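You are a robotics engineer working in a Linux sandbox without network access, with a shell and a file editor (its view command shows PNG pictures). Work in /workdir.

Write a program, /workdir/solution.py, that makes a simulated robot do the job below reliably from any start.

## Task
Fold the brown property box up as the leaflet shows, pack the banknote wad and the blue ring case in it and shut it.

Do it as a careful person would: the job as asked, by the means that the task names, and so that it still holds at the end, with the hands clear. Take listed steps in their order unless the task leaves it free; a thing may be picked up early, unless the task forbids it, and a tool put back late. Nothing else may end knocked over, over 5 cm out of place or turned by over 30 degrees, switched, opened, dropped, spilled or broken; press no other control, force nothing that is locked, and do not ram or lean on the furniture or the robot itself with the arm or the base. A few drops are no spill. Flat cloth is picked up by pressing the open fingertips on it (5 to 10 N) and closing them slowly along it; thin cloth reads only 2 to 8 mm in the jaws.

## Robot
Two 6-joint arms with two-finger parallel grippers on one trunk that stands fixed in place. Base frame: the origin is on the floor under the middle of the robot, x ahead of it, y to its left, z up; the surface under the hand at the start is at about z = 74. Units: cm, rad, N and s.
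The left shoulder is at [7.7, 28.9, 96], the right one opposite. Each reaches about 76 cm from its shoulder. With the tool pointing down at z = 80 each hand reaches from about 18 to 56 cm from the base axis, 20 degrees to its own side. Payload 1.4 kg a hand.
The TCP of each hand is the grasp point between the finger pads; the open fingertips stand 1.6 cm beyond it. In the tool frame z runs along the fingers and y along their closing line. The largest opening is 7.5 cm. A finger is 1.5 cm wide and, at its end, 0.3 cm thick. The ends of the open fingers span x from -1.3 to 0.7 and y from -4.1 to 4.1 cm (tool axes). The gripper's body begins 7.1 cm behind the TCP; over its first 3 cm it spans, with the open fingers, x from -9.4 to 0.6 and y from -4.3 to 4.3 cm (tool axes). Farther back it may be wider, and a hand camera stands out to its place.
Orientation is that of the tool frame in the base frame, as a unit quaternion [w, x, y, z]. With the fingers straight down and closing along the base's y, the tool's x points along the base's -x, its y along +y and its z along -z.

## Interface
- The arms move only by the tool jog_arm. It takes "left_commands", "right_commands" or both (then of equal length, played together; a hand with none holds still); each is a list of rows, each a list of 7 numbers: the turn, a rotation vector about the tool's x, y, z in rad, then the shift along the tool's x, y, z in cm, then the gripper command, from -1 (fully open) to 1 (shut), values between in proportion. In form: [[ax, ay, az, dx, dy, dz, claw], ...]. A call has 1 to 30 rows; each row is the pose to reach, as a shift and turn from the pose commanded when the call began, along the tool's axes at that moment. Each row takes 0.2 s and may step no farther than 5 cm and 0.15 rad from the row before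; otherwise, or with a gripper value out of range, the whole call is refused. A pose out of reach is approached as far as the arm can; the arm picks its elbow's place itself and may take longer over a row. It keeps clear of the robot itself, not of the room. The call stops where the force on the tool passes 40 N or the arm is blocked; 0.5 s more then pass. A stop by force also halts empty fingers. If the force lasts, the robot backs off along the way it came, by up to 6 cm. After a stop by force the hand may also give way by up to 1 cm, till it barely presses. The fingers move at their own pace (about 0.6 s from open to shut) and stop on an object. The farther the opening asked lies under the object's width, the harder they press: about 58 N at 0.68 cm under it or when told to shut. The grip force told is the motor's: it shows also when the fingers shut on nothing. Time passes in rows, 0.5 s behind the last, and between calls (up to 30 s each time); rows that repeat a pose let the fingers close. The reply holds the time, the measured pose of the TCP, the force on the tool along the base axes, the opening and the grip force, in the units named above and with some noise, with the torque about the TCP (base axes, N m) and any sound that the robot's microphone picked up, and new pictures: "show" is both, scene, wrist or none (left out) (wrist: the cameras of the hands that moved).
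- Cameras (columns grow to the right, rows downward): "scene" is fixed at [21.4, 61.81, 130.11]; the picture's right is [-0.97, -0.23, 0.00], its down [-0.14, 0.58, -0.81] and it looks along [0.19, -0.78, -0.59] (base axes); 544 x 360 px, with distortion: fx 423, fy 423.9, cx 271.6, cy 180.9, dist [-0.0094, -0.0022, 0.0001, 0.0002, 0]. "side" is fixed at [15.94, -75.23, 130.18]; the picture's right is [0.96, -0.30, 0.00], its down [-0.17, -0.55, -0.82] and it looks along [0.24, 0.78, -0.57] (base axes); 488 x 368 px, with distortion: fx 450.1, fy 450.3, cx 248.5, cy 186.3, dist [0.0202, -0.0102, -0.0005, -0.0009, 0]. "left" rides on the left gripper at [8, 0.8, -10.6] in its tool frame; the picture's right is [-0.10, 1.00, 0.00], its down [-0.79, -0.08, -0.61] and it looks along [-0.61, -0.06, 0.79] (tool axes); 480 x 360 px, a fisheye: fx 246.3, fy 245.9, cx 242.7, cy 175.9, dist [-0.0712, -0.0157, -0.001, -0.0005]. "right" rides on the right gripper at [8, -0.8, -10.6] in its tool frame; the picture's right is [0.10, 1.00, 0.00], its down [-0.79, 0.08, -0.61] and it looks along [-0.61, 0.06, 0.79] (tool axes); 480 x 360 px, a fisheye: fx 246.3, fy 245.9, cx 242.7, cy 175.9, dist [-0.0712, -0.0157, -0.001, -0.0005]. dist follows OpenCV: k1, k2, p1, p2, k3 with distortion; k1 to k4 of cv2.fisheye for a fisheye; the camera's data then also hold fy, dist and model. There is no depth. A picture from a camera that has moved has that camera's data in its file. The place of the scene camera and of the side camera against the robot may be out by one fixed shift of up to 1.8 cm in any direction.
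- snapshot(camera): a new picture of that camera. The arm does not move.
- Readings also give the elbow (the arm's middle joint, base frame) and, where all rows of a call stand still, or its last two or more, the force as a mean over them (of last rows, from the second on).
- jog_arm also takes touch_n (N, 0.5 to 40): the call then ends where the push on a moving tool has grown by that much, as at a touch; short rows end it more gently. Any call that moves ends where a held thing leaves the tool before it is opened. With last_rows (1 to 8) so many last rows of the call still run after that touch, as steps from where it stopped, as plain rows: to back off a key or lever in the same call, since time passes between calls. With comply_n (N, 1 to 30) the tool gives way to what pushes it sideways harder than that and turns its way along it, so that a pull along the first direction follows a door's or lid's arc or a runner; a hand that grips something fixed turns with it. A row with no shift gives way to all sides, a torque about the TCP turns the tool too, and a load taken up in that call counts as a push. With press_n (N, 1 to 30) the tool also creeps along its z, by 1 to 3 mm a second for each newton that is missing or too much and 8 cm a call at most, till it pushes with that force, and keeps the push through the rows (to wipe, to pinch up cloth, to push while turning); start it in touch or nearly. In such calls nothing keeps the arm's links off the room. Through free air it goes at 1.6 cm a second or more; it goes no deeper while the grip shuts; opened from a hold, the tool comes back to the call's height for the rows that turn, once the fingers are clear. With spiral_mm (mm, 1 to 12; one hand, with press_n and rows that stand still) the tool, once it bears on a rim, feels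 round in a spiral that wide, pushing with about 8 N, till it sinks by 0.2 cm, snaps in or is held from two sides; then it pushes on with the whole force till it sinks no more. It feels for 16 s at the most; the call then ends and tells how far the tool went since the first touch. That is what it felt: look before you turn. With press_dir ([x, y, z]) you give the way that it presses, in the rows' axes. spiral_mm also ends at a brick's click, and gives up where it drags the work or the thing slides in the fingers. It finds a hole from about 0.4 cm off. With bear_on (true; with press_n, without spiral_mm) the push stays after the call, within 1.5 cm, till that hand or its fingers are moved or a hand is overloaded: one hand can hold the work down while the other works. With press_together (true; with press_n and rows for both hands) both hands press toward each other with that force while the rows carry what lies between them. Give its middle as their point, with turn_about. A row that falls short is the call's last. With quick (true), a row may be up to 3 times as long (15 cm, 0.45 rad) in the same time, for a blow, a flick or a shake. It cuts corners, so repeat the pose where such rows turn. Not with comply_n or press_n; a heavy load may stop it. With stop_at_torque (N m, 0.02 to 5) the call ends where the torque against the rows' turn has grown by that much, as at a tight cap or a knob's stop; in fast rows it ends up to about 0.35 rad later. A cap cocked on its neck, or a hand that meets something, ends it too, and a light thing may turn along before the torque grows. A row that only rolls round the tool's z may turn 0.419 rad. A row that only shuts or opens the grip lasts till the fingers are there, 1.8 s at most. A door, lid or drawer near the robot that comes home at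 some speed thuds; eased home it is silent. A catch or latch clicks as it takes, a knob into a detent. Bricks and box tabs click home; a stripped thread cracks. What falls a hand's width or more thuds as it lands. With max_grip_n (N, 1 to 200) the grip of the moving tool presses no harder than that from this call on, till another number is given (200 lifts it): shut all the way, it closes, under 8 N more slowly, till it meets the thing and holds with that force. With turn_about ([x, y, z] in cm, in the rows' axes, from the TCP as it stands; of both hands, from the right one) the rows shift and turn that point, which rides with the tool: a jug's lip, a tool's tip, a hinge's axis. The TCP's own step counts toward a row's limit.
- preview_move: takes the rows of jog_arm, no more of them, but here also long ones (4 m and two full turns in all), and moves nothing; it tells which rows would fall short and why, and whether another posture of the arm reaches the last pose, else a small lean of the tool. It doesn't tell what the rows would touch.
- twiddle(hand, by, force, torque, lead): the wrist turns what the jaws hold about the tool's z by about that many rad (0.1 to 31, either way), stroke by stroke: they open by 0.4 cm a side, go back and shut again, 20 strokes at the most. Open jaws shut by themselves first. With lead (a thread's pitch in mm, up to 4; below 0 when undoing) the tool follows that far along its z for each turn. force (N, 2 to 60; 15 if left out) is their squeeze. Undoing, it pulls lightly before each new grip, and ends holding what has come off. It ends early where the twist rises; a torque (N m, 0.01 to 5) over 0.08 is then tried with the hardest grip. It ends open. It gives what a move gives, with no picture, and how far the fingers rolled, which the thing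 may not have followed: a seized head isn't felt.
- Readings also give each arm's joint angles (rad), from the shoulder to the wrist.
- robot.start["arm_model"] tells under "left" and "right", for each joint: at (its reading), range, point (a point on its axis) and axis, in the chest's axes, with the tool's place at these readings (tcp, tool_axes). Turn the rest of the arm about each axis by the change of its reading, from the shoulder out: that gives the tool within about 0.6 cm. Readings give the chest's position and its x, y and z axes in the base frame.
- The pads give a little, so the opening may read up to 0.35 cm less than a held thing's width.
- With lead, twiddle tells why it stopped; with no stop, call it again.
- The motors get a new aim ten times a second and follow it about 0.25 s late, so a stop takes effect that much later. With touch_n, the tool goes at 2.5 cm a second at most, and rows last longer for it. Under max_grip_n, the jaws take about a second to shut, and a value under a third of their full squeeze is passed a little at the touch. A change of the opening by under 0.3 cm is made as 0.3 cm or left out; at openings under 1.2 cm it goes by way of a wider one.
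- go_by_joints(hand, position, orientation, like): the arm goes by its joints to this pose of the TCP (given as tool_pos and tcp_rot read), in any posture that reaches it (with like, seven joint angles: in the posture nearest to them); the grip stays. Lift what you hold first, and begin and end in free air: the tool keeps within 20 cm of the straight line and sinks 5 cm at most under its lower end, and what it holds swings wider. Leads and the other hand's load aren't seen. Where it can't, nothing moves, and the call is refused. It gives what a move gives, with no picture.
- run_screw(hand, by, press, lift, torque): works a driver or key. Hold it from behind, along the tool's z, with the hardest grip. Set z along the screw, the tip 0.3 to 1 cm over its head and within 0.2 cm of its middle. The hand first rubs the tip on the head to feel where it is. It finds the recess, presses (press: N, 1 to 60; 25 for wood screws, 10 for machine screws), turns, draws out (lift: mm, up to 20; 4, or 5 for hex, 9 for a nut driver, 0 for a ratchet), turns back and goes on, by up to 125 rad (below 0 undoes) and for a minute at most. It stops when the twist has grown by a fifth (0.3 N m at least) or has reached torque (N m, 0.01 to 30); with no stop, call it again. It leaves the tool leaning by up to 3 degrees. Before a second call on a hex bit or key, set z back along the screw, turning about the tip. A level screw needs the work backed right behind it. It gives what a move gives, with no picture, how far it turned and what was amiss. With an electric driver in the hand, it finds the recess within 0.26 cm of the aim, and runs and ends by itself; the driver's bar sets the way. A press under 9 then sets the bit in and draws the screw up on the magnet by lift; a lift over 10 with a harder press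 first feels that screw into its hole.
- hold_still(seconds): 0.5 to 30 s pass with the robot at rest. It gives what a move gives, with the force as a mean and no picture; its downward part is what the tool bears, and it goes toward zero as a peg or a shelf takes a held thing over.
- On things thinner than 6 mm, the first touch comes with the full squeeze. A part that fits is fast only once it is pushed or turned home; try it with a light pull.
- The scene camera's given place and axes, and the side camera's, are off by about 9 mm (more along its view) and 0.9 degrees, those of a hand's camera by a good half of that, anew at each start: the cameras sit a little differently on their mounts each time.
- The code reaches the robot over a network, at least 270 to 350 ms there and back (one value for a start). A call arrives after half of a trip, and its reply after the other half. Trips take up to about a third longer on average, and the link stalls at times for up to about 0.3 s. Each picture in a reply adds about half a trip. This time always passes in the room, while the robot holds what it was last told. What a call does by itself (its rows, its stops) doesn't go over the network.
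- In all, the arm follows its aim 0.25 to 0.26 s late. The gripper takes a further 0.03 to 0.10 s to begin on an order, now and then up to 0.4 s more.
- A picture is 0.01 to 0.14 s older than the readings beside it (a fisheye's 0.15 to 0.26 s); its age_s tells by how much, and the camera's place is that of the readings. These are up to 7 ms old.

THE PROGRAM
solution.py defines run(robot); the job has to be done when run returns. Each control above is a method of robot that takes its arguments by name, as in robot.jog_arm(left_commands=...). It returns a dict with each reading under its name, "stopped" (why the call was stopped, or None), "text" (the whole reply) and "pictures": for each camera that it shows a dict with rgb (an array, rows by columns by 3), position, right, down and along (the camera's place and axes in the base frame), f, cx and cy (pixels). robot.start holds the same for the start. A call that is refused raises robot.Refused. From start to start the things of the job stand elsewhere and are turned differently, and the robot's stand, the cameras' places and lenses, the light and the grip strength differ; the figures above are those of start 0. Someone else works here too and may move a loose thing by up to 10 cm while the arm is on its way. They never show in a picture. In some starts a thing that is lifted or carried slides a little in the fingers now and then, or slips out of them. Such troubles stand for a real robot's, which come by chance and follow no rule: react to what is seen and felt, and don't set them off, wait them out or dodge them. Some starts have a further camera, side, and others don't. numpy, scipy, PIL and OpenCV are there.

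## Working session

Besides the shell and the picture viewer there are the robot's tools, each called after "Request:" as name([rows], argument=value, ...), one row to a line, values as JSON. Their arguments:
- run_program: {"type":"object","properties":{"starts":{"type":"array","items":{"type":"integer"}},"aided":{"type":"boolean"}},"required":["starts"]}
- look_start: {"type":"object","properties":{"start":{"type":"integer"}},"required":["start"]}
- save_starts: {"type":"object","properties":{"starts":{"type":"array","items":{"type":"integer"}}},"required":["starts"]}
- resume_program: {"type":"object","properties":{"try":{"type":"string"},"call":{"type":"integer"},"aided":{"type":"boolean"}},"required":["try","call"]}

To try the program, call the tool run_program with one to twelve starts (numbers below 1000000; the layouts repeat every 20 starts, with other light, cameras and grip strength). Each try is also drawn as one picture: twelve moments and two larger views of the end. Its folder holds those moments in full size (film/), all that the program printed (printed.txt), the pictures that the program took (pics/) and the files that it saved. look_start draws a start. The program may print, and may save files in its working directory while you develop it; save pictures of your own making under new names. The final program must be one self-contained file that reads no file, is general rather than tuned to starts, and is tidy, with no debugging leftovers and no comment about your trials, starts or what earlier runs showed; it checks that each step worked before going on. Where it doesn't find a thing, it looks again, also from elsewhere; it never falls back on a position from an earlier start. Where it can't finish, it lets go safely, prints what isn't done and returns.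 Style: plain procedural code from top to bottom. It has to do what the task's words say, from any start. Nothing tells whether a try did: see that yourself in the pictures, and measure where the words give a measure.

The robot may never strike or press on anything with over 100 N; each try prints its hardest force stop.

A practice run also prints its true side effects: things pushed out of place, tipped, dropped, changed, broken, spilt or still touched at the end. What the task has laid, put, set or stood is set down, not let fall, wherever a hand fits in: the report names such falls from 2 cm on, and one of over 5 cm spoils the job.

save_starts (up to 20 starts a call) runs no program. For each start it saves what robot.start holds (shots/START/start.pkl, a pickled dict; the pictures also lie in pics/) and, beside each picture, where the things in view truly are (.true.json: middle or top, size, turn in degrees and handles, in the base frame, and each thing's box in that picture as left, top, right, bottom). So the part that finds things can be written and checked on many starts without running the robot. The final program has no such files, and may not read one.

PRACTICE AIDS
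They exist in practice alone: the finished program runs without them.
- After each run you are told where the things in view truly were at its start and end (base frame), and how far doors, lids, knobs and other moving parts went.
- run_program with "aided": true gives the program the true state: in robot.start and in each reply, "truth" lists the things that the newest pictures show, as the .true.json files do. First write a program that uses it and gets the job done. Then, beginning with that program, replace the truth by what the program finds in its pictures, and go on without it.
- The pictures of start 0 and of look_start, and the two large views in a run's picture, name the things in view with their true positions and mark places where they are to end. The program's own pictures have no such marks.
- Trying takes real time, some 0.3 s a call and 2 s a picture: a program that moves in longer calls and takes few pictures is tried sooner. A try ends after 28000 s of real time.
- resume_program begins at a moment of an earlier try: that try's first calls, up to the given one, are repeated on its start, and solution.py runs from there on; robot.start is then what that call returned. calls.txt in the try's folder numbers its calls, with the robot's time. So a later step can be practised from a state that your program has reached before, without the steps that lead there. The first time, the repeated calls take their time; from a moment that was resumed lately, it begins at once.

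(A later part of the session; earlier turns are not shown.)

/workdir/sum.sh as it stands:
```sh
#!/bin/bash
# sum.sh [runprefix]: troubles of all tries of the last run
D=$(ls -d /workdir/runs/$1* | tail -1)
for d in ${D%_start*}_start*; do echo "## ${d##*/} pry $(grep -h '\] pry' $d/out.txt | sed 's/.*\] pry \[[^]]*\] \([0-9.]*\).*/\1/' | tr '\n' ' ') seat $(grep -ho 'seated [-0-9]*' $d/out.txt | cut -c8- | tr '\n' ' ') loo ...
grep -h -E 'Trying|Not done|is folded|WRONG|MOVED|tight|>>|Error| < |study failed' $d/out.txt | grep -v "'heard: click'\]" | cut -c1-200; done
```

```bash
cd /workdir && diff <(sed -n '/the side walls/,/the lid$/p' runs/075_start100/solution.py) <(sed -n '/the side walls/,/the lid$/p' src/d_steps.py); for d in runs/075_start{100,101,103,115} runs/076_start{118,204,206}; do echo "## $d"; sed -n '/before roll_side_r/,/before pack/p' $d/out.txt | cut -c1-170 | grep -v '\] f \[' | head -40; done
```

```text
2a3,9
> # Places (v, z) of the inner and the outer fingertip, by which a side flap is stood up and rolled over.
> STAND_UP = [((15.8, 3.2), (16.3, 2.4)), ((14, 5.4), (15.5, 2.7)), ((11.8, 7), (13.8, 3)), ((9.5, 7.6), (11.8, 3)),
>             ((8.2, 7.9), (10.4, 3))]
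> ROLL_OVER = [((6.8, 7.9), (9.2, 3)), ((5.8, 7.1), (8.8, 3)), ((5.3, 6), (8.7, 3)), ((5.2, 4.8), (8.7, 3)),
>              ((5.4, 3.8), (8.7, 2.8)), ((5.9, 2.9), (8.7, 2.5)), ((6.5, 2.2), (8.7, 2.1))]
> 
> 
7a15
>     """Whether a side wall is in its place, be its tab home or not."""
15c23
<     return spot(h, -1.5, v, z), grip(h, 'near', np.degrees(np.arctan2(-dz, dv)), 16), np.hypot(dv, dz)
---
>     return spot(h, -1.5, v, z), grip(h, 'near', np.degrees(np.arctan2(-dz, dv)), 23), np.hypot(dv, dz)
20c28
<     return at(spot(h, -1.3 - z / 6, v, z), grip(h, 'near', lean, 16), gap, -push * EZ)
---
>     return at(spot(h, -1.3 - z / 6, v, z), grip(h, 'near', lean, 21), gap, -push * EZ)
24,25c32
<     """Squeezes the rolled wall and rocks it: one way lifts its tab over the floor, the other draws it into its slot.
<     Tells whether the tab clicked."""
---
>     """Squeezes the rolled wall and rocks it: one way lifts its tab over the floor, the other draws it into its slot."""
29c36
<     for v, lean in ((8.35, 0), (8.4, -7), (8.5, -14), (8.65, -19), (8.8, -23)):
---
>     for v, lean in ((8.35, 0), (8.4, -7), (8.5, -14), (8.65, -19)):
31c38
<         if 'click' in S['heard'] or gap_of(h) > 0.9 - 0.07 * lean:
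---
>         if h in S['clicked'] or gap_of(h) > 0.9 - 0.07 * lean:
34d40
<     return 'click' in S['heard']
38d43
<     S['heard'] = ''
41c46,49
<     seated = any(rock_wall(h) for _ in range(3))
---
>     for _ in range(3):
>         rock_wall(h)
>         if h in S['clicked']:
>             break
44,45d51
<     if not seated:
<         raise Failed(f'the {h} wall did not click home')
50c56,57
<     o = OTHER[h]
---
>     o, was_rolled = OTHER[h], rolled(h)
>     S['clicked'].discard(h)
52,56d58
<     R = grip(h, 'near', 70, 0)
<     if S['fold']['back'] < 82:
<         travel(h, at(spot(h, 10, 12, 4), R))
<         go({h: [at(spot(h, u, 6.5, 4), R) for u in (8, 5.3)]}); rep('nudged', h)
<         go({h: [at(spot(h, 8, 6.5, 4), R), at(spot(h, 10, 14, 4), R)]}, step=0.6); rep('left')
64,68c66,67
<     go({h: [at(*jaws(h, *pair)) for pair in [((15.8, 3.2), (16.3, 2.4)), ((14, 5.4), (15.5, 2.7)), ((11.8, 7), (13.8, 3)),
<                                              ((9.5, 7.6), (11.8, 3)), ((8.2, 7.9), (10.4, 3))]]}); rep('up', h)
<     follow(h, [jaws(h, *pair) for pair in [((6.8, 7.9), (9.2, 3)), ((5.8, 7.1), (8.8, 3)), ((5.3, 6), (8.7, 3)),
<                                            ((5.2, 4.8), (8.7, 3)), ((5.4, 3.8), (8.7, 2.8)), ((5.9, 2.9), (8.7, 2.5)),
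<                                            ((6.5, 2.2), (8.7, 2.1))]], 4); rep('rolled', h)
---
>     go({h: [at(*jaws(h, *pair)) for pair in STAND_UP]}); rep('up', h)
>     follow(h, [jaws(h, *pair) for pair in ROLL_OVER], 4); rep('rolled', h)
70c69
<     see_box([h], {'back': (87, 5), **{name: (90, 3) for name in side_creases(h)}})
---
>     see_box([h], {'back': (87, 5), h + ' wing': (S['fold'][h + ' wing'], 35), **dict.fromkeys(side_creases(h), (90, 3))})
72a72,75
>     if was_rolled:  # a wall that stays put through all this without a click was home already
>         S['clicked'].add(h)
>     if h not in S['clicked']:
>         raise Failed(f'the {h} wall did not click home')
## runs/075_start100
[282] == before roll_side_r box [37.2, -0.8, 74.1] y0 t0 RFE=92
[288] see q0.92 front=89~1 back=78~1 err [0.33 0.21 0.34] 
[290] >> ['the right forearm leant on something, up to 7 N']
[290] nudged box [37.3, -0.8, 74.1] y0 t0 back=91.5 front=87.8 | r tip [ 5.4  -6.49  3.95] err [ 0.1   0.01 -0.05] gap 0.0
[291] left back=80.5
[296] up box [37.3, -0.7, 74.1] y0 t0 RI=5.3 RO=90.5 RT=6.1 | r tip [-1.55 -9.35  5.36] err [-0.05 -0.05 -0.09] gap 5.27
[303] rolled  | r tip [-1.6  -7.47  2.04] err [0.78 0.41 0.52] gap 2.23
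[305] >> ['stopped in row 1 (right hand): the held thing left the tool; the commanded pose is now the measured one']
[306] f shut box [37.4, -0.7, 74.1] y0 t0 back=81.6 RBE=90.1 RFE=90 RI=109 RO=90.5 RT=71.2 | r tip [-1.34 -8.37  1.35] err [ 0.14 -0.47  0.25] gap 0.93
[307] f out back=80.7 RO=89.6 RT=65.7 | r tip [-1.27 -7.96  1.25] err [0.21 0.04 0.15] gap 1.05
[309] f in 0 box [37.4, -0.8, 74.1] y0 t0 RI=102 RT=78.5 | r tip [-1.22 -8.25  1.22] err [0.26 0.1  0.12] gap 0.56
[310] f in -7 back=81.9 RI=99.1 RO=90.5 RT=81.5 | r tip [-1.21 -8.3   1.27] err [0.27 0.1  0.17] gap 0.68
[311] >> ['heard: click']
[311] f in -14 box [37.5, -0.7, 74.1] y1 t0 RI=93.1 RT=87.5 | r tip [-1.24 -8.49  1.28] err [0.25 0.01 0.18] gap 1.05
[311] seated -14 
[318] see q0.92 back=87~1 err [ 0.25  0.23 -0.02] 
[318] == before roll_side_l box [37.5, -0.7, 74.1] y0 t0 back=87.8 lid=-1.5 RT=84.5 RW=-0
[320] pinched RI=94.6 RO=89.4 | r tip [-5.07 -4.02  2.27] err [-0.17 -0.02 -0.21] gap 0.15
[328] see q0.92 front=89~1 back=88~1 err [0.21 0.1  0.8 ] 
[333] up box [37.3, -1.0, 74.1] y0 t0 front=88.7 LI=5.5 LO=89.2 LT=6.2 | l tip [-1.61  9.4   5.32] err [-0.11  0.1  -0.13] gap 5.24
[340] rolled  | l tip [-1.31  7.71  2.56] err [0.78 0.43 0.73] gap 2.2
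[342] f shut box [37.5, -1.2, 74.1] y-1 t0 back=87.7 LI=100 LO=90.5 LT=80.2 LW=8.6 | l tip [-1.48  8.18  1.25] err [-0.    0.28  0.15] gap 0.9
[343] f out box [37.6, -1.1, 74.2] y-1 t1 LI=103 LO=89.6 LT=75.9 LW=5.2 | l tip [-1.51  7.75  1.24] err [-0.02 -0.25  0.14] gap 1.05
[345] >> ['heard: click']
[345] f in 0 box [37.6, -1.0, 74.1] y0 t0 LI=89.1 LT=91.6 | l tip [-1.45  8.18  1.18] err [ 0.04 -0.17  0.08] gap 0.56
[345] seated 0 
[351] see q0.89 back=88~1 err [0.2  0.04 0.97] 
[351] == before pack_b box [37.6, -1.0, 74.2] y0 t1 back=89.3 LT=90.5 LW=3 lid=-5.7 tuck=0.2
## runs/075_start101
[286] == before roll_side_r RFE=92.2
[292] see q0.89 front=89~1 back=78~1 err [ 0.19  0.03 -0.01] 
[294] nudged box [38.0, 0.6, 74.1] y0 t0 back=92.4 front=88 | r tip [ 5.48 -6.57  3.78] err [ 0.18 -0.07 -0.22] gap 0.0
[295] left back=79.9
[300] up RI=5.6 RO=90.5 RT=6.4 | r tip [-1.59 -9.34  5.34] err [-0.09 -0.04 -0.11] gap 5.27
[307] rolled  | r tip [-1.49 -7.49  2.1 ] err [0.7  0.23 0.46] gap 2.23
[309] f shut box [38.0, 0.7, 74.1] y0 t0 RBE=90.1 RFE=90 RI=109 RT=71.3 | r tip [-1.43 -8.44  1.34] err [ 0.06 -0.54  0.24] gap 0.9
[310] f out box [38.0, 0.6, 74.1] y0 t0 RI=118 RT=57.6 | r tip [-1.27 -8.01  1.45] err [ 0.21 -0.01  0.35] gap 0.99
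[312] f in 0 box [38.1, 0.6, 74.1] y0 t0 RI=109 RT=71.7 | r tip [-1.25 -8.35  1.3 ] err [0.23 0.   0.2 ] gap 0.53
[313] f in -7 back=81.7 RI=104 RT=76.3 | r tip [-1.28 -8.3   1.33] err [0.2  0.1  0.23] gap 0.71
[314] f in -14 RI=94.5 RT=86.1 | r tip [-1.32 -8.53  1.33] err [ 0.16 -0.03  0.23] gap 1.08
[315] >> ['heard: click']
[315] f in -19 RI=92.2 RT=88.5 | r tip [-1.32 -8.61  1.41] err [0.17 0.04 0.31] gap 1.36
[315] seated -19 
[321] see q0.93 back=87~1 err [0.21 0.13 0.04] 
[321] == before roll_side_l back=87.8 lid=-1.5 RT=86.6
[323] pinched RO=89.4 | r tip [-4.94 -3.99  2.25] err [-0.05  0.01 -0.23] gap 0.15
[330] see q0.85 front=88~1 back=88~1 err [ 0.16 -0.07  0.54] 
[335] up box [38.1, 0.4, 74.1] y-1 t0 LI=5.7 LO=89.9 LT=6.4 | l tip [-1.45  9.3   5.58] err [0.05 0.   0.13] gap 5.46
[342] rolled  | l tip [-1.49  7.46  2.3 ] err [ 0.6  -0.38  0.65] gap 2.01
[344] f shut box [38.2, 0.3, 74.1] y-1 t0 LBE=90 LFE=90 LI=108 LT=71.8 | l tip [-1.42  8.29  1.44] err [0.06 0.39 0.34] gap 0.9
[345] f out box [38.3, 0.6, 74.2] y0 t1 LI=100 LT=78.6 LW=-1.8 | l tip [-1.46  8.08  1.3 ] err [0.02 0.08 0.2 ] gap 0.99
[347] >> ['heard: click']
[347] f in 0 box [38.3, 0.7, 74.1] y0 t0 LI=88.2 LT=92.5 | l tip [-1.36  8.32  1.28] err [ 0.12 -0.03  0.18] gap 0.56
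[347] seated 0 
[353] see q0.89 back=90~1 err [ 0.14 -0.03  0.3 ] 
[353] == before pack_b box [38.3, 0.7, 74.2] y0 t1 back=89.3 front=88.9 LT=91.5
## runs/075_start103
[292] == before roll_side_r RFE=91.5
[298] see q0.92 front=88~1 back=78~1 err [ 0.13  0.1  -0.13] 
[300] >> ['the right forearm leant on something, up to 6 N']
[300] nudged box [36.9, -0.6, 74.1] y0 t0 back=91 front=88.1 | r tip [ 5.48 -6.6   3.88] err [ 0.18 -0.1  -0.12] gap 0.0
[301] left back=80.1
[306] up box [36.9, -0.5, 74.1] y0 t0 RI=5.5 RO=90.3 RT=6.2 | r tip [-1.58 -9.3   5.42] err [-0.08  0.   -0.03] gap 5.26
[313] rolled  | r tip [-1.51 -7.46  2.19] err [0.59 0.14 0.35] gap 2.23
[315] >> ['stopped in row 1 (right hand): the held thing left the tool; the commanded pose is now the measured one']
[316] f shut back=82 RFE=90 RI=105 RT=75.2 | r tip [-1.42 -8.43  1.22] err [ 0.07 -0.53  0.12] gap 0.98
[317] f out RI=109 RT=66.8 | r tip [-1.44 -8.07  1.11] err [ 0.04 -0.07  0.01] gap 1.01
[319] f in 0 box [37.0, -0.6, 74.1] y0 t0 RI=100 RT=80.3 | r tip [-1.39 -8.33  1.01] err [ 0.09  0.02 -0.09] gap 0.55
[320] f in -7 box [37.1, -0.6, 74.1] y0 t0 RI=96.3 RT=84.3 | r tip [-1.35 -8.36  1.06] err [ 0.13  0.04 -0.04] gap 0.7
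[321] >> ['heard: click']
[321] f in -14 RI=91.2 RT=89.4 | r tip [-1.35 -8.54  1.07] err [ 0.13 -0.04 -0.03] gap 1.1
[321] seated -14 
[328] see q0.92 back=87~1 err [ 0.06  0.03 -0.24] 
[328] == before roll_side_l back=87.8 lid=-1.5 RT=88 RW=-0.1
[330] pinched RO=89.4 | r tip [-4.94 -4.04  2.4 ] err [-0.02 -0.04 -0.08] gap 0.17
[338] see q0.92 front=89~1 back=88~1 err [ 0.05 -0.11  0.42] 
[343] up box [37.1, -0.7, 74.1] y0 t0 LI=5.5 LO=90.2 LT=6.2 | l tip [-1.44  9.37  5.39] err [ 0.06  0.07 -0.06] gap 5.23
[350] rolled  | l tip [-1.49  7.6   2.12] err [ 0.68 -0.05  0.45] gap 1.94
[352] f shut box [37.1, -0.7, 74.1] y0 t0 LI=67.8 LT=95.1 lid=-4.4 | l tip [-1.57  7.92  1.31] err [-0.09  0.02  0.21] gap 2.04
[353] f out box [37.2, -0.7, 74.2] y0 t1 LBE=89.4 LFE=89.4 LI=107 LT=70.7 LW=-1.9 | l tip [-1.55  8.1   1.32] err [-0.07  0.1   0.22] gap 0.89
[355] f in 0 box [37.2, -0.7, 74.1] y0 t0 LI=99 LT=81.6 | l tip [-1.38  8.26  1.37] err [ 0.1  -0.09  0.27] gap 0.55
[356] f in -7 LI=94.2 LT=86.4 | l tip [-1.52  8.41  1.27] err [-0.04  0.01  0.17] gap 0.7
[357] >> ['heard: click']
[357] f in -14 box [37.3, -0.7, 74.1] y0 t0 LI=83.8 LT=96.8 | l tip [-1.43  8.63  1.3 ] err [0.06 0.13 0.2 ] gap 1.08
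[357] seated -14 
[363] see q0.91 back=90~1 err [ 0.03 -0.12  0.1 ] 
[363] == before pack_b box [37.3, -0.8, 74.2] y0 t1 back=89.3 front=88.9 LI=85 LT=94.1 lid=-1.5 tuck=-0.3
## runs/075_start115
[324] == before roll_side_r RFE=93.2
[330] see q0.91 front=89~1 back=79~1 err [ 0.07  0.03 -0.01] 
[332] nudged box [37.6, -1.2, 74.1] y0 t0 back=92.4 front=88.7 | r tip [ 5.59 -6.62  3.9 ] err [ 0.29 -0.12 -0.1 ] gap 0.0
[333] left back=80.5
[338] up box [37.6, -1.0, 74.1] y0 t0 RI=5.6 RO=88.1 RT=6.3 | r tip [-1.43 -9.37  5.49] err [ 0.07 -0.07  0.04] gap 5.26
[345] rolled  | r tip [-1.55 -7.37  2.05] err [0.76 0.81 0.42] gap 2.12
[347] f shut RBE=90.1 RFE=90 RI=109 RT=71.1 | r tip [-1.28 -8.11  1.34] err [ 0.2  -0.21  0.24] gap 0.91
[348] f out back=80.6 RI=111 RO=89.6 RT=64.1 | r tip [-1.26 -7.7   1.27] err [0.23 0.3  0.17] gap 1.07
[350] f in 0 RI=103 RT=77 | r tip [-1.2  -8.08  1.24] err [0.29 0.27 0.14] gap 0.55
[351] f in -7 back=81.7 RI=101 RO=90.5 RT=80 | r tip [-1.22 -8.09  1.26] err [0.26 0.31 0.16] gap 0.66
[352] f in -14 RI=94.9 RT=85.7 | r tip [-1.19 -8.27  1.29] err [0.29 0.23 0.19] gap 1.04
[353] >> ['heard: click']
[353] f in -19 RI=93.4 RT=87.2 | r tip [-1.28 -8.45  1.31] err [0.2  0.2  0.21] gap 1.36
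[353] seated -19 
[359] see q0.92 back=88~1 err [ 0.06  0.05 -0.05] 
[359] == before roll_side_l back=87.9 lid=-1.5 RT=85.5 RW=-0.2
[361] pinched RO=89.4 | r tip [-4.87 -4.    2.45] err [ 0.04 -0.   -0.02] gap 0.16
[368] see q0.89 front=88~1 back=89~1 err [0.18 0.04 0.38] 
[373] up box [37.4, -1.1, 74.1] y0 t0 LI=5.4 LO=89.3 LT=6.1 | l tip [-1.63  9.45  5.36] err [-0.13  0.15 -0.09] gap 5.42
[380] rolled  | l tip [-1.56  7.42  2.01] err [ 0.68 -0.35  0.5 ] gap 2.24
[382] >> ['stopped in row 1 (right hand): the force on the tool passed its limit at 40 N (the readings are from after the stop); the commanded pose is now the measured on
Trying to roll the left wall in: a move was cut short.
[382] play:336 < go:360 < rock_wall:1703 < <genexpr>:1718 < seat_tab:1718 < roll_side:1746
[382] == before recover box [37.5, -1.2, 74.1] y-1 t0 LBE=91.3 LI=71.8 LT=92.1 lid=-5.3
[392] see q0.87 front=89~1 back=88~1 LO=92~1 LT=107~9 LI=74~10 LFE=84~1 LBE=84~1 RFE=12~1 err [ 0.11 -0.09  0.11] LT+21 LI-19 WRONG
[392] == before pack_b box [37.5, -1.2, 74.1] y0 t0 LFE=89.4 LI=92.4 LO=89.4 LT=86.7 lid=-1.3 tuck=0
## runs/076_start118
[304] == before roll_side_r RFE=91.4
[310] see q0.90 front=88~1 back=77~1 err [ 0.16  0.1  -0.04] 
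[315] up front=88.6 RI=5.5 RO=90.5 RT=6.8 | r tip [-1.66 -9.37  5.24] err [-0.16 -0.07 -0.21] gap 5.25
[322] rolled  | r tip [-1.49 -7.51  2.34] err [0.93 0.33 0.81] gap 2.18
[324] f shut box [36.8, -0.4, 74.1] y1 t0 back=78.2 RBE=90.1 RFE=89.6 RI=119 | r tip [-1.54 -8.39  1.35] err [-0.06 -0.49  0.25] gap 1.04
[325] f out box [36.8, -0.5, 74.1] y0 t0 RT=57.1 | r tip [-1.49 -8.    1.37] err [-0.01  0.    0.27] gap 0.97
[327] f in 0 back=79.2 RI=118 RT=62.2 | r tip [-1.35 -8.25  1.37] err [0.14 0.1  0.27] gap 0.53
[328] f in -7 RI=116 RT=63.5 | r tip [-1.4  -8.42  1.35] err [ 0.09 -0.02  0.25] gap 0.68
[329] f in -14 back=80.2 RI=113 RT=67 | r tip [-1.4  -8.53  1.41] err [ 0.08 -0.03  0.31] gap 1.1
[330] f in -19 RI=112 RT=68.1 | r tip [-1.45 -8.66  1.43] err [ 0.03 -0.01  0.33] gap 1.39
[330] seated -19 
[331] f shut box [36.8, -0.5, 74.1] y1 t0 RI=118 RT=62.1 | r tip [-1.46 -8.3   1.13] err [ 0.02 -0.4   0.03] gap 0.94
[332] f out box [36.8, -0.5, 74.1] y0 t0 RI=122 RT=53.3 | r tip [-1.37 -8.01  1.17] err [ 0.12 -0.01  0.07] gap 0.98
[334] f in 0 box [36.8, -0.6, 74.1] y0 t0 RI=117 RT=62.9 | r tip [-1.27 -8.29  1.22] err [0.22 0.06 0.12] gap 0.54
[335] f in -7 RI=114 RT=66.7 | r tip [-1.37 -8.37  1.21] err [0.11 0.03 0.11] gap 0.68
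[336] f in -14 box [36.8, -0.5, 74.1] y0 t0 back=81.1 RI=105 RT=75.2 | r tip [-1.4  -8.56  1.22] err [ 0.08 -0.06  0.12] gap 1.14
[337] f in -19 RI=104 RT=76.4 | r tip [-1.47 -8.7   1.17] err [ 0.01 -0.05  0.07] gap 1.44
[337] seated -19 
[338] f shut RI=115 RT=65.4 | r tip [-1.52 -8.42  0.94] err [-0.04 -0.52 -0.16] gap 0.93
[339] f out box [36.8, -0.5, 74.1] y0 t1 RI=120 RT=56 | r tip [-1.41 -8.04  1.11] err [ 0.07 -0.04  0.01] gap 0.99
[341] f in 0 box [36.8, -0.6, 74.1] y0 t0 RI=112 RT=67.8 | r tip [-1.22 -8.31  1.12] err [0.26 0.04 0.02] gap 0.55
[342] f in -7 RI=109 RT=71.5 | r tip [-1.29 -8.4   1.09] err [ 0.19  0.   -0.01] gap 0.69
[343] f in -14 box [36.9, -0.6, 74.1] y0 t0 RI=99.7 RT=80.8 | r tip [-1.4  -8.69  1.1 ] err [ 0.08 -0.19 -0.  ] gap 1.13
[344] f in -19 RI=98.2 RT=82.4 | r tip [-1.44 -8.76  1.13] err [ 0.04 -0.11  0.03] gap 1.46
[344] seated -19 
[350] see q0.77 back=81~1 RW=0~2 err [ 0.15  0.07 -0.21] RT+48 RI+23
Trying to roll the right wall in: the right wall did not click home.
[350] roll_side:1761
[350] == before recover back=80.2 RI=68.7 RT=44
[358] see q0.88 front=88~1 back=81~1 LFE=93~2 RO=52~1 RT=46~8 RI=68~8 RFE=110~3 RBE=116~2 RW=2~2 err [0.17 0.09 0.01] RFE+20 WRONG
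[358] == before roll_side_r 
[364] see q0.85 front=88~1 back=81~1 err [ 0.15  0.09 -0.1 ] RFE+21
[369] up box [36.6, -0.3, 74.1] y0 t0 RBE=86.3 RO=60.9 | r tip [-1.64 -9.31  5.34] err [-0.14 -0.01 -0.11] gap 5.3
[376] rolled  | r tip [-1.46 -7.46  2.15] err [0.07 0.07 0.12] gap 2.16
[378] f shut box [36.6, -0.3, 74.1] y1 t0 RBE=90 RI=118 RO=90.5 RT=62.1 | r tip [-1.19 -8.27  1.22] err [ 0.29 -0.37  0.12] gap 0.9
[379] f out RFE=89.6 RI=122 RT=53 | r tip [-1.22 -7.85  1.34] err [0.26 0.15 0.24] gap 1.01
[381] f in 0 box [36.6, -0.4, 74.1] y0 t0 RI=116 RT=63.8 | r tip [-1.05 -8.15  1.31] err [0.44 0.2  0.21] gap 0.54
[382] f in -7 RI=113 RT=66.8 | r tip [-1.1  -8.21  1.34] err [0.38 0.19 0.24] gap 0.67
[383] f in -14 box [36.7, -0.4, 74.1] y1 t0 RI=107 RT=73.5 | r tip [-1.19 -8.4   1.29] err [0.3  0.1  0.19] gap 1.11
[384] f in -19 back=81.1 RI=106 RT=74.9 | r tip [-1.22 -8.54  1.31] err [0.26 0.11 0.21] gap 1.39
## runs/076_start204
[275] == before roll_side_r RFE=92.7
[281] see q0.86 front=89~1 back=78~1 err [ 0.02  0.02 -0.31] 
[286] up box [37.3, -0.5, 74.1] y1 t0 front=88.6 RI=5.2 RO=89.3 RT=6 | r tip [-1.55 -9.44  5.13] err [-0.05 -0.14 -0.32] gap 5.25
[293] rolled  | r tip [-1.54 -7.49  1.98] err [0.92 0.57 0.51] gap 2.26
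[295] f shut back=78.7 RFE=89.6 RI=118 RT=61.4 | r tip [-1.28 -8.3   1.31] err [ 0.2  -0.4   0.21] gap 0.93
[296] f out box [37.4, -0.5, 74.1] y0 t0 RBE=89.6 RI=122 RT=52.1 | r tip [-1.32 -7.92  1.27] err [0.16 0.08 0.17] gap 1.0
[298] f in 0 box [37.4, -0.6, 74.1] y0 t0 back=79.8 RI=118 RT=62.3 | r tip [-1.22 -8.2   1.29] err [0.27 0.15 0.19] gap 0.52
[299] f in -7 RI=115 RO=90.5 RT=65.2 | r tip [-1.25 -8.25  1.28] err [0.24 0.15 0.18] gap 0.67
[300] f in -14 RI=111 RT=69.5 | r tip [-1.24 -8.41  1.3 ] err [0.25 0.09 0.2 ] gap 1.07
[301] f in -19 back=80.8 RI=109 RT=71.5 | r tip [-1.3  -8.61  1.29] err [0.18 0.04 0.19] gap 1.37
[301] seated -19 
[302] f shut box [37.4, -0.6, 74.1] y1 t0 RI=118 RT=62.4 | r tip [-1.34 -8.19  1.04] err [ 0.14 -0.29 -0.06] gap 0.89
[303] f out box [37.4, -0.6, 74.1] y0 t0 RI=123 RT=52 | r tip [-1.28 -8.02  1.14] err [ 0.2  -0.02  0.04] gap 1.04
[305] f in 0 box [37.4, -0.7, 74.1] y0 t0 RI=114 RT=66.1 | r tip [-1.19 -8.31  1.15] err [0.3  0.04 0.05] gap 0.55
[306] f in -7 RI=111 RT=69.2 | r tip [-1.25 -8.39  1.1 ] err [0.23 0.01 0.  ] gap 0.67
[307] f in -14 box [37.5, -0.7, 74.1] y0 t0 RI=101 RT=79.4 | r tip [-1.23 -8.59  1.15] err [ 0.26 -0.09  0.05] gap 1.11
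[308] f in -19 back=81.7 RI=99.2 RT=81.4 | r tip [-1.3  -8.77  1.12] err [ 0.18 -0.12  0.02] gap 1.41
[308] seated -19 
[309] f shut RI=112 RT=68.1 | r tip [-1.28 -8.26  1.06] err [ 0.21 -0.36 -0.04] gap 0.96
[310] f out RI=121 RT=54.8 | r tip [-1.26 -8.05  1.18] err [ 0.22 -0.05  0.08] gap 1.0
[312] f in 0 box [37.5, -0.8, 74.1] y0 t0 RI=112 RT=68.5 | r tip [-1.18 -8.34  1.1 ] err [ 0.31  0.01 -0.  ] gap 0.55
[313] f in -7 RI=107 RT=73.2 | r tip [-1.19 -8.38  1.12] err [0.3  0.02 0.02] gap 0.7
[314] f in -14 box [37.5, -0.7, 74.2] y0 t0 RI=97.2 RT=83.4 | r tip [-1.2  -8.57  1.21] err [ 0.28 -0.07  0.11] gap 1.11
[315] f in -19 box [37.6, -0.7, 74.2] y0 t0 RI=94.9 RT=85.7 | r tip [-1.22 -8.74  1.21] err [ 0.27 -0.09  0.11] gap 1.41
[315] seated -19 
[321] see q0.86 back=83~1 RW=0~2 err [ 0.14 -0.04 -0.77] RT+14 RI-14
Trying to roll the right wall in: the right wall did not click home.
[321] roll_side:1761
[321] == before recover box [37.6, -0.7, 74.1] y0 t0 RI=104 RT=74.8
[329] see q0.84 front=87~1 back=84~1 LFE=108~2 RO=89~1 RT=84~10 RI=104~10 RFE=96~1 RBE=76~1 RW=1~2 err [ 0.08 -0.01 -0.55] LFE+17 RFE+7 WRONG
[329] == before roll_side_r 
[335] see q0.85 front=88~1 back=83~1 err [ 0.06  0.02 -0.12] LFE+16 RT+9
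[340] up box [37.4, -0.5, 74.1] y0 t0 RO=89.6 | r tip [-1.54 -9.44  5.23] err [-0.04 -0.14 -0.22] gap 5.29
[347] rolled  | r tip [-1.58 -7.53  2.14] err [0.14 0.03 0.14] gap 2.22
[349] f shut RI=106 RO=90.5 RT=73.9 | r tip [-1.39 -8.35  1.23] err [ 0.09 -0.45  0.13] gap 0.96
[350] f out RI=115 RT=59.9 | r tip [-1.35 -7.91  1.25] err [0.13 0.09 0.15] gap 1.04
[352] f in 0 box [37.4, -0.6, 74.1] y0 t0 RI=106 RT=74.3 | r tip [-1.22 -8.26  1.24] err [0.27 0.09 0.14] gap 0.55
[353] f in -7 RI=102 RT=78.7 | r tip [-1.31 -8.23  1.24] err [0.17 0.17 0.14] gap 0.7
[354] >> ['heard: click']
[354] f in -14 RI=93.2 RT=87.4 | r tip [-1.33 -8.43  1.25] err [0.15 0.07 0.15] gap 1.11
## runs/076_start206
[304] == before roll_side_r RFE=90.9
[310] see q0.83 front=89~1 back=78~1 err [ 0.25  0.08 -0.37] 
[315] up box [37.3, 0.3, 74.1] y0 t0 front=89.2 RI=5.2 RO=89.4 RT=5.9 | r tip [-1.61 -9.54  5.19] err [-0.11 -0.24 -0.26] gap 5.46
[322] rolled  | r tip [-1.67 -7.63  2.03] err [0.85 0.04 0.49] gap 1.99
[324] f shut back=79.2 RBE=90 RFE=89.6 RI=117 RT=62.7 | r tip [-1.4  -8.39  1.27] err [ 0.08 -0.49  0.17] gap 0.94
[325] f out RI=115 RT=60 | r tip [-1.46 -7.97  1.18] err [0.03 0.03 0.08] gap 1.05
[327] f in 0 box [37.4, 0.2, 74.1] y0 t0 RI=112 RT=68.5 | r tip [-1.37 -8.3   1.16] err [0.12 0.05 0.06] gap 0.53
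[328] f in -7 back=80.7 RI=110 RT=70.6 | r tip [-1.29 -8.39  1.22] err [0.19 0.01 0.12] gap 0.66
[329] f in -14 RI=105 RO=90.6 RT=75.5 | r tip [-1.38 -8.6   1.2 ] err [ 0.1 -0.1  0.1] gap 1.08
[330] f in -19 RI=104 RT=76.7 | r tip [-1.33 -8.68  1.26] err [ 0.15 -0.03  0.16] gap 1.44
[330] seated -19 
[331] f shut back=81.6 RI=114 RT=66.6 | r tip [-1.51 -8.42  0.94] err [-0.02 -0.52 -0.16] gap 0.91
[332] f out box [37.4, 0.2, 74.2] y0 t1 RI=118 RT=57.5 | r tip [-1.43 -8.05  1.06] err [ 0.05 -0.05 -0.04] gap 1.01
[334] f in 0 box [37.4, 0.1, 74.1] y0 t0 RI=109 RT=71.7 | r tip [-1.33 -8.46  0.99] err [ 0.16 -0.11 -0.11] gap 0.53
[335] f in -7 box [37.5, 0.1, 74.1] y0 t0 RI=105 RT=75.3 | r tip [-1.38 -8.49  0.98] err [ 0.1  -0.09 -0.12] gap 0.66
[336] f in -14 RI=96.6 RT=84 | r tip [-1.32 -8.73  1.06] err [ 0.17 -0.23 -0.04] gap 1.12
[337] f in -19 RI=94.9 RT=85.7 | r tip [-1.29 -8.87  1.11] err [ 0.19 -0.22  0.01] gap 1.47
[337] seated -19 
[338] f shut back=82.4 RI=104 RT=76 | r tip [-1.59 -8.54  0.9 ] err [-0.1  -0.64 -0.2 ] gap 0.94
[339] f out RI=112 RO=89.7 RT=63.9 | r tip [-1.6  -8.21  1.  ] err [-0.11 -0.21 -0.1 ] gap 1.01
[341] f in 0 box [37.6, 0.0, 74.1] y0 t0 RI=104 RT=76.8 | r tip [-1.5  -8.49  0.95] err [-0.02 -0.14 -0.15] gap 0.56
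[342] f in -7 RI=100 RO=90.6 RT=80.5 | r tip [-1.49 -8.57  0.98] err [-0.   -0.17 -0.12] gap 0.7
[343] >> ['heard: click']
[343] f in -14 RI=92 RT=88.6 | r tip [-1.48 -8.83  1.01] err [ 0.01 -0.33 -0.09] gap 1.12
[343] seated -14 
[349] see q0.86 back=88~1 RW=16~2 err [ 0.19  0.16 -0.6 ] RW+16 WRONG
[349] == before flatten_wing_r back=87.9 RT=86.9
[355] see q0.86 front=88~1 back=88~1 err [ 0.18  0.11 -0.21] RW+16
[358] turned box [37.5, 0.2, 74.2] y0 t1 front=88.3 RO=89.4 RW=-25.6
[364] see q0.87 back=89~1 RW=-4~2 err [ 0.23  0.13 -0.27] 
[364] == before roll_side_l box [37.5, 0.2, 74.1] y0 t0 RW=-6.3
[366] pinched  | r tip [-5.14 -4.07  2.33] err [-0.19 -0.07 -0.15] gap 0.17
[373] see q0.82 front=88~1 back=89~1 err [0.17 0.05 0.28] 
[378] up box [37.5, -0.2, 74.1] y0 t0 LI=5.5 LO=88 LT=6.2 | l tip [-1.54  9.42  5.3 ] err [-0.04  0.12 -0.15] gap 5.46
[385] rolled  | l tip [-1.38  7.2   2.13] err [ 0.94 -1.1   0.72] gap 2.27
[387] f shut back=88.8 LBE=89.9 LFE=89.9 LI=109 LT=71.2 lid=-0.8 | l tip [-1.06  8.02  1.36] err [0.42 0.12 0.26] gap 0.84
[388] f out box [37.5, -0.2, 74.2] y0 t1 LI=97.5 LO=89.5 LT=81.6 | l tip [-1.24  7.65  1.19] err [ 0.24 -0.35  0.09] gap 1.08
[390] >> ['heard: click']
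[390] f in 0 box [37.6, 0.1, 74.1] y1 t0 LI=83.6 LT=96.9 | l tip [-1.1   8.14  1.15] err [ 0.38 -0.21  0.05] gap 0.56
[390] seated 0 
```

```bash
cd /workdir && for d in runs/076_start{118,204,206,207} runs/075_start{100,101}; do echo "## $d"; sed -n '1,/before roll_side_l/p' $d/out.txt | grep -E "back=[0-9.]+( |$)|== before" | sed -E 's/box \[[^]]*\] y-?[0-9]+ t[0-9]+//; s/\|.*//' | cut -c1-110 | sed -n '/raise_back/,$p' | head -32; done 2>/dev/null | head -120
```

```text
## runs/076_start118
[157] == before raise_back_l back=22.7 lid=-0.4
[164] press  back=148 LBE=-13.8 LW=44.1 lid=1.8 RBE=-13.8 
[171] == before flatten_wing_l back=80.1 LBE=-4 RBE=-4 RFE=1.1
[174] turned  back=85.3 LW=-26 lid=5 RO=1.1
[180] == before raise_front_l  back=79.6 LW=-3.6 lid=1 RO=-0
[194] pinched  back=69.4 LBE=-0.1 LW=-0.3 
[201] == before fold_ear_l_b RW=1
[203] pinched back=77.3 
[227] == before fold_ear_r_b LBE=90.9 RW=0.1
[229] pinched  back=76.3 LW=2.8 lid=6.6 RW=-2.6 
[240] f [  2.7 -11.1   2. ] err [0.4 0.1 0. ] g0.0 F[-1. -0.  0.]  back=77.2 LW=1.3 RBE=44.2 RW=-1.3
[253] == before fold_ear_l_f LW=0.4 lid=7.4 RBE=90.8
[255] pinched  back=80 front=63 lid=9.1 
[266] f [-2.7 11.1  1.6] err [-0.5 -0.  -0.1] g0.0 F[ 1. -0. -1.]  back=77 front=81.7 LFE=50.3
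[279] == before fold_ear_r_f LFE=92 lid=1.1
[304] == before roll_side_r RFE=91.4
[324] f shut  back=78.2 RBE=90.1 RFE=89.6 RI=119 
[327] f in 0 back=79.2 RI=118 RT=62.2 
[329] f in -14 back=80.2 RI=113 RT=67 
[336] f in -14  back=81.1 RI=105 RT=75.2 
[350] == before recover back=80.2 RI=68.7 RT=44
[358] == before roll_side_r 
[384] f in -19 back=81.1 RI=106 RT=74.9 
[391] f in -19 back=82 RI=96.9 RT=83.7 
[404] == before recover RI=103 RT=76
[417] == before roll_side_r  front=80.9 RO=89.5
[451] == before roll_side_l back=87.9 RT=85.9
## runs/076_start204
[128] == before raise_back_l  back=22.7 lid=0.7
[135] press back=148 LBE=-12.9 LW=13.4 RBE=-13 
[142] == before flatten_wing_l back=80.2 LBE=-3.9 RBE=-3.9 RFE=1.4
[145] turned  back=86.5 LW=-26.2 lid=2.8
[151] == before raise_front_l  back=80.2 LW=-6.7
[165] pinched  back=69.5 front=1.8 LBE=-0.1 LO=1 LW=-3.4 lid=0.5 
[172] == before fold_ear_l_b 
[174] pinched back=76.6 lid=2.4 
[185] f [ 2.7 11.1  2. ] err [ 0.3 -0.1 -0.1] g0.0 F[-0.  1.  1.]  back=80.5 front=43.8 LBE=45.5 lid=4.1 RW=1.
[198] == before fold_ear_r_b LBE=91.5
[200] pinched  back=77.8 LW=2.5 lid=5.1 RW=-2.4 
[224] == before fold_ear_l_f  RBE=92.2
[226] pinched  back=84.1 front=61.4 
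[237] f [-2.7 11.1  1.6] err [-0.5 -0.  -0.3] g0.0 F[0. 0. 0.]  back=77.4 front=81.9 LFE=49.3 LW=-2.5
[250] == before fold_ear_r_f LFE=91 lid=1.1
[275] == before roll_side_r RFE=92.7
[295] f shut back=78.7 RFE=89.6 RI=118 RT=61.4 
[298] f in 0  back=79.8 RI=118 RT=62.3 
[301] f in -19 back=80.8 RI=109 RT=71.5 
[308] f in -19 back=81.7 RI=99.2 RT=81.4 
[321] == before recover  RI=104 RT=74.8
[329] == before roll_side_r 
[360] == before roll_side_l back=87.9 RT=85.6
## runs/076_start206
[156] == before raise_back_l back=22.5 lid=0.6
[163] press back=148 LBE=-13.3 LW=44.7 lid=1.7 RBE=-13.3 
[170] == before flatten_wing_l  back=79.6 RBE=-3.6 RFE=0.9
[179] == before raise_front_l  LW=-2.3 lid=1.2 RO=-0
[193] pinched  back=69.1 front=0.9 LBE=-0 LW=0.2 lid=0.3 
[200] == before fold_ear_l_b 
[202] pinched  back=77.6 lid=1.3 RBE=-1 
[213] f [ 2.7 11.1  2. ] err [ 0.2  0.1 -0.1] g0.0 F[-1.  0.  0.]  back=80.9 front=43.4 LBE=41.7 lid=3.8 RW=1.
[226] == before fold_ear_r_b  LBE=92.3
[228] pinched  back=80.1 
[239] f [  2.7 -11.1   2. ] err [ 0.3 -0.3 -0.1] g0.0 F[ 1.  3. -1.]  back=77.8 lid=7.9 RBE=39.5
[253] == before fold_ear_l_f RBE=89.9
[255] pinched  back=78.8 front=64.8 lid=10.3 
[279] == before fold_ear_r_f LFE=92.9 lid=1.1
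[281] pinched  back=77.9 
[304] == before roll_side_r RFE=90.9
[324] f shut back=79.2 RBE=90 RFE=89.6 RI=117 RT=62.7 
[328] f in -7 back=80.7 RI=110 RT=70.6 
[331] f shut back=81.6 RI=114 RT=66.6 
[338] f shut back=82.4 RI=104 RT=76 
[349] == before flatten_wing_r back=87.9 RT=86.9
[364] == before roll_side_l  RW=-6.3
## runs/076_start207
[134] == before raise_back_l  back=23.1 lid=-0.2
[141] press  back=147 LBE=-10.7 LW=13.6 lid=0.7 RBE=-10.8 
[148] == before flatten_wing_l back=79 LBE=-1.5 RBE=-1.5 RFE=1.3
[151] turned  back=87.6 LW=-27 lid=2.3 RO=-0.9
[157] == before raise_front_l  back=79 LW=-7.8 RO=-0
[171] pinched  back=68.3 LBE=0.4 LW=-4.9 lid=0.5 
[178] == before fold_ear_l_b 
[180] pinched  back=81.3 lid=-2.5 RW=0.9 
[191] f [ 2.7 11.1  2. ] err [0.3 0.2 0. ] g0.0 F[-0. -1. -0.]  back=76 front=42.1 LBE=33.6 lid=8.4 RO=0.7 RW=
[204] == before fold_ear_r_b back=75.1 LBE=93.4 lid=9.5
[206] pinched  back=73.9 LW=2.5 lid=8 RW=-1.4 
[217] f [  2.7 -11.1   2. ] err [ 0.2 -0.2 -0.2] g0.0 F[-1.  0. -0.]  back=78.5 LW=0.9 lid=4.4 RBE=44.3
[230] == before fold_ear_l_f back=77.6 lid=5.3 RBE=91.6
[232] pinched  back=81.4 front=62.6 lid=6.7 
[243] f [-2.7 11.1  1.6] err [-0.6  0.  -0.1] g0.0 F[ 1. -1. -2.]  back=76.4 front=81.1 LFE=48.9 LW=-3.9
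[257] == before fold_ear_r_f LFE=91 lid=1.1
[282] == before roll_side_r RFE=93.7
[302] f shut  back=77.6 RFE=91.3 RI=118 RT=56.9 
[305] f in 0  back=79 RI=116 RT=64.3 
[307] f in -14 back=80.3 RI=112 RO=90.6 RT=68.7 
[314] f in -14  back=81.2 RI=105 RT=75.1 
[322] f in -19  back=82.1 RI=94.7 RT=86 
[328] == before recover  back=79.1 RI=68.6 RT=43.9
[336] == before roll_side_r 
[359] f in 0  back=80.2 RI=115 RT=64.9 
[362] f in -19 back=81.3 RI=102 RT=78.9 
[369] f in -19  back=82.2 RI=93.1 RT=87.6 
[375] == before roll_side_l back=87.9 RT=85.8
## runs/075_start100
[135] == before raise_back_l back=23 lid=-0.1
[142] press  back=149 LBE=-14.8 LW=46.3 lid=1.9 RBE=-14.8 
[149] == before flatten_wing_l back=80.2 LBE=-4.6 RBE=-4.6 RFE=1.2
[152] turned  back=87.1 LW=-25.9 lid=2.9 RO=1.5
[158] == before raise_front_l  back=80.2 LW=-4.2 lid=1.3 RO=-0.1
[172] pinched  back=69.9 front=1.1 LBE=-0 LW=-0.2 lid=0.4 
[179] == before fold_ear_l_b 
[181] pinched  back=78.3 
[192] f [ 2.7 11.1  2. ] err [ 0.4  0.1 -0.2] g0.0 F[ 1. -1. -0.]  back=79.8 front=42.2 LBE=42.5 lid=4.8
[205] == before fold_ear_r_b  LBE=91.8
[221] f [ 2.1 -7.   2. ] err [-0.1 -0.  -0. ] g0.0 F[-0. -0.  1.]  back=78.9 RBE=118
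[231] == before fold_ear_l_f RBE=91.6
[233] pinched  back=82.3 front=62 lid=7.2 
[244] f [-2.7 11.1  1.6] err [-0.3 -0.2 -0.2] g0.0 F[1. 0. 0.]  back=77.5 front=81.6 LFE=52.6
[257] == before fold_ear_r_f LFE=91.3 lid=1.1
```

```bash
cd /workdir && ./sum.sh 075 | grep '^##'; ./sum.sh 076 | grep '^##'; sed -n '/before roll_side_r/,$p' runs/076_start219/out.txt | grep -v '\] f \[' | cut -c1-260 | sed -n '1,70p'
```

```text
## 075_start100 pry 22 27  seat -14 0  looks 27 minq 0.86
## 075_start101 pry 37  seat -19 0  looks 26 minq 0.78
## 075_start103 pry 15 37  seat -14 -14  looks 28 minq 0.84
## 075_start107 pry 37  seat -23 -19 -14  looks 26 minq 0.87
## 075_start108 pry 27 15  seat -19 -14  looks 27 minq 0.77
## 075_start112 pry 18 32  seat -14 -14  looks 28 minq 0.85
## 075_start115 pry 12 15 22 27  seat -19  looks 30 minq 0.82
## 075_start116 pry 27  seat -14 -23 -23  looks 28 minq 0.82
## 075_start118 pry 22 37  seat -14 -14  looks 31 minq 0.83
## 075_start22 pry 18 18  seat -19 -14  looks 34 minq 0.49
## 075_start25 pry 37  seat -14 0  looks 27 minq 0.90
## 075_start30 pry 37  seat -19 -14  looks 26 minq 0.83
## 076_start115 pry 15 12 22 27  seat -19 -19 -19 -19 -19 0  looks 33 minq 0.82
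## 076_start116 pry 32  seat -19 -19 -19 -19 -19 0  looks 44 minq 0.42
## 076_start118 pry 22 37  seat -19 -19 -19 -19 -19 -19 -19 -14  looks 33 minq 0.77
## 076_start204 pry 32  seat -19 -19 -19 -14 0  looks 29 minq 0.84
## 076_start206 pry 22 22  seat -19 -19 -14 0  looks 30 minq 0.71
## 076_start207 pry 37  seat -19 -19 -19 -19 -19 -14  looks 28 minq 0.79
## 076_start213 pry 37  seat -19 -19 0  looks 28 minq 0.84
## 076_start217 pry 18 18  seat -19 -19 -19 -19 -19 -19 -19 -19 -14 0  looks 34 minq 0.69
## 076_start219 pry 37  seat -19 -19 -19  looks 20 minq 0.83
## 076_start22 pry 18 22  seat -19 -19 -19 0  looks 27 minq 0.85
[285] == before roll_side_r LW=0.1 RFE=92.6
[291] see q0.94 front=89~1 back=78~1 err [-0.03  0.08 -0.45] 
[296] up box [38.0, -1.2, 74.1] y0 t0 front=88.5 RI=5.4 RO=90.6 RT=6.6 | r tip [-1.63 -9.4   5.26] err [-0.13 -0.1  -0.19] gap 5.27
[303] rolled  | r tip [-1.45 -7.53  2.13] err [ 1.04 -0.01  0.64] gap 2.07
[305] >> ['stopped in row 1 (right hand): the held thing left the tool; the commanded pose is now the measured one']
[306] f shut back=78.8 RBE=90 RFE=89.6 RI=119 RT=60.9 | r tip [-1.3  -8.49  1.36] err [ 0.18 -0.59  0.26] gap 0.99
[307] f out RI=122 RT=52.8 | r tip [-1.36 -8.11  1.29] err [ 0.12 -0.11  0.19] gap 1.02
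[309] f in 0 box [38.1, -1.3, 74.1] y0 t0 back=79.9 RI=117 RT=63.4 | r tip [-1.27 -8.27  1.22] err [0.21 0.08 0.12] gap 0.54
[310] f in -7 RI=114 RT=66.4 | r tip [-1.32 -8.3   1.21] err [0.16 0.1  0.11] gap 0.65
[311] f in -14 RI=108 RT=72.1 | r tip [-1.32 -8.47  1.27] err [0.16 0.03 0.17] gap 1.09
[312] f in -19 back=81.1 RI=103 RT=77.2 | r tip [-1.41 -8.61  1.22] err [0.07 0.04 0.12] gap 1.36
[312] seated -19 
[313] f shut RI=117 RT=63.2 | r tip [-1.54 -8.38  0.94] err [-0.06 -0.48 -0.16] gap 0.88
[314] f out box [38.1, -1.3, 74.2] y0 t1 RI=121 RT=53.9 | r tip [-1.44 -8.18  0.99] err [ 0.05 -0.18 -0.11] gap 1.05
[316] f in 0 box [38.1, -1.4, 74.1] y0 t0 RI=111 RT=69.7 | r tip [-1.45 -8.33  0.9 ] err [ 0.03  0.02 -0.2 ] gap 0.54
[317] f in -7 RI=107 RT=73.4 | r tip [-1.54 -8.46  0.82] err [-0.06 -0.06 -0.28] gap 0.65
[318] f in -14 box [38.1, -1.4, 74.2] y0 t0 RI=98.4 RT=82.2 | r tip [-1.53 -8.66  0.96] err [-0.04 -0.16 -0.14] gap 1.12
[319] f in -19 box [38.1, -1.3, 74.2] y0 t0 back=82 RI=94.4 RT=86.3 | r tip [-1.46 -8.71  1.04] err [ 0.02 -0.06 -0.06] gap 1.39
[319] seated -19 
[320] f shut box [38.2, -1.3, 74.1] y0 t0 RI=109 RT=70.9 | r tip [-1.45 -8.39  0.88] err [ 0.03 -0.49 -0.22] gap 0.85
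[321] f out box [38.1, -1.3, 74.2] y0 t1 RI=120 RT=55.2 | r tip [-1.47 -8.16  0.96] err [ 0.01 -0.16 -0.14] gap 1.05
[323] f in 0 box [38.1, -1.4, 74.1] y-1 t0 RI=110 RT=70.7 | r tip [-1.44 -8.3   0.86] err [ 0.05  0.05 -0.24] gap 0.54
[324] f in -7 RI=105 RT=75.2 | r tip [-1.48 -8.4   0.84] err [ 0.01  0.   -0.26] gap 0.68
[325] f in -14 box [38.1, -1.4, 74.2] y-1 t0 RI=94.7 RT=86 | r tip [-1.45 -8.64  0.92] err [ 0.03 -0.14 -0.18] gap 1.09
[326] >> ['heard: click']
[326] f in -19 box [38.2, -1.3, 74.2] y-1 t0 RI=91.2 RT=89.4 | r tip [-1.47 -8.74  0.98] err [ 0.01 -0.09 -0.12] gap 1.43
[326] seated -19 
[327] >> ['right hand out of reach, approached as far as the arm can: row 1 (row 1: the arm would meet the other arm; short by 0.9 cm and 0.017 rad)']
Trying to roll the right wall in: a move was cut short.
[327] play:338 < go:362 < seat_tab:1736 < roll_side:1754
[327] == before recover box [38.2, -1.3, 74.1] y-1 t0 back=82.9
[328] >> ['right hand out of reach, approached as far as the arm can: row 4 (row 4: the arm would meet the other arm; short by 0.9 cm and 0.0 rad)']
Trying to roll the right wall in: a move was cut short.
[328] play:338 < go:362 < let_go:1200 < clear_hands:1938 < recover:1949
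[328] == before recover back=87.7 RO=89.4
[329] >> ['right hand out of reach, approached as far as the arm can: row 1 (row 1: the arm would meet the other arm; short by 0.8 cm and 0.017 rad)']
Trying to roll the right wall in: a move was cut short.
[329] play:338 < go:362 < let_go:1200 < clear_hands:1938 < recover:1949
[329] == before recover 
[339] see q0.89 front=89~1 back=89~1 LFE=95~2 RO=89~1 RT=71~11 RI=106~11 RFE=83~1 RBE=86~1 RW=78~1 err [-0.02  0.11  0.1 ] RI+15 RW+77 WRONG
[339] == before flatten_wing_r box [37.9, -1.4, 74.1] y-2 t0 
[345] see q0.84 front=87~1 back=90~1 err [-0.04 -0.02 -0.34] RT-18 RI+15 RW+77
[348] turned box [37.9, -1.3, 74.1] y-1 t0 front=86.8 lid=-5.3 RT=88.6 RW=-12.4
[354] see q0.83 back=87~1 RW=4~2 err [-0.22  0.01 -0.2 ] RT-16 RI+17 RFE-6
[354] == before roll_side_l box [37.9, -1.2, 74.1] y-1 t0 lid=-0.1 RW=0.1
[356] pinched box [37.8, -1.2, 74.1] y-1 t0  | r tip [-4.88 -3.98  2.39] err [ 0.05  0.02 -0.09] gap 0.17
[364] see q0.87 front=88~1 back=88~1 err [ 0.1  -0.08  0.09] LFE+83 RT-16 RI+15 RFE-7 RBE-6
[369] up box [37.2, -1.6, 74.1] y-2 t0 front=89.7 LFE=11.3 LI=8 LO=2.4 LT=95 | l tip [ 0.39 10.99  5.15] err [ 1.89  1.69 -0.3 ] gap 5.2
Trying to roll the left wall in: the card jammed.
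[371] follow:1181 < roll_side:1753
[371] == before recover 
[372] >> ["left hand out of reach, approached as far as the arm can: row 5 (row 5: the arm would meet the robot's body; short by 0.5 cm and 0.0 rad)"]
Trying to roll the left wall in: a move was cut short.
[372] play:338 < go:362 < let_go:1200 < clear_hands:1938 < recover:1949
[372] == before recover LI=7.4 LT=95.7
[373] >> ["left hand out of reach, approached as far as the arm can: row 4 (row 4: the arm would meet the robot's body; short by 1.5 cm and 0.0 rad)"]
Trying to roll the left wall in: a move was cut short.
[373] play:338 < go:362 < let_go:1200 < clear_hands:1938 < recover:1949
[373] == before recover 
[374] >> ["left hand out of reach, approached as far as the arm can: row 4 (row 4: the arm would meet the robot's body; short by 1.6 cm and 0.017 rad)"]
Trying to roll the left wall in: a move was cut short.
[374] play:338 < go:362 < let_go:1200 < clear_hands:1938 < recover:1949
[374] == before recover 
[375] >> ["left hand out of reach, approached as far as the arm can: row 1 (row 1: the arm would meet the robot's body; short by 0.3 cm and 0.0 rad)"]
Trying to roll the left wall in: a move was cut short.
[375] play:338 < go:362 < let_go:1200 < clear_hands:1938 < recover:1949
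Not done: roll the left wall in, pack the banknote wad, pack the ring case, shut the lid.
[376] >> ["left hand out of reach, approached as far as the arm can: row 4 (row 4: the arm would meet the robot's body; short by 1.7 cm and 0.0 rad)"]
Trying to clear the hands: a move was cut short.
[377] >> ["left hand out of reach, approached as far as the arm can: row 4 (row 4: the arm would meet the robot's body; short by 1.5 cm and 0.0 rad)"]
```

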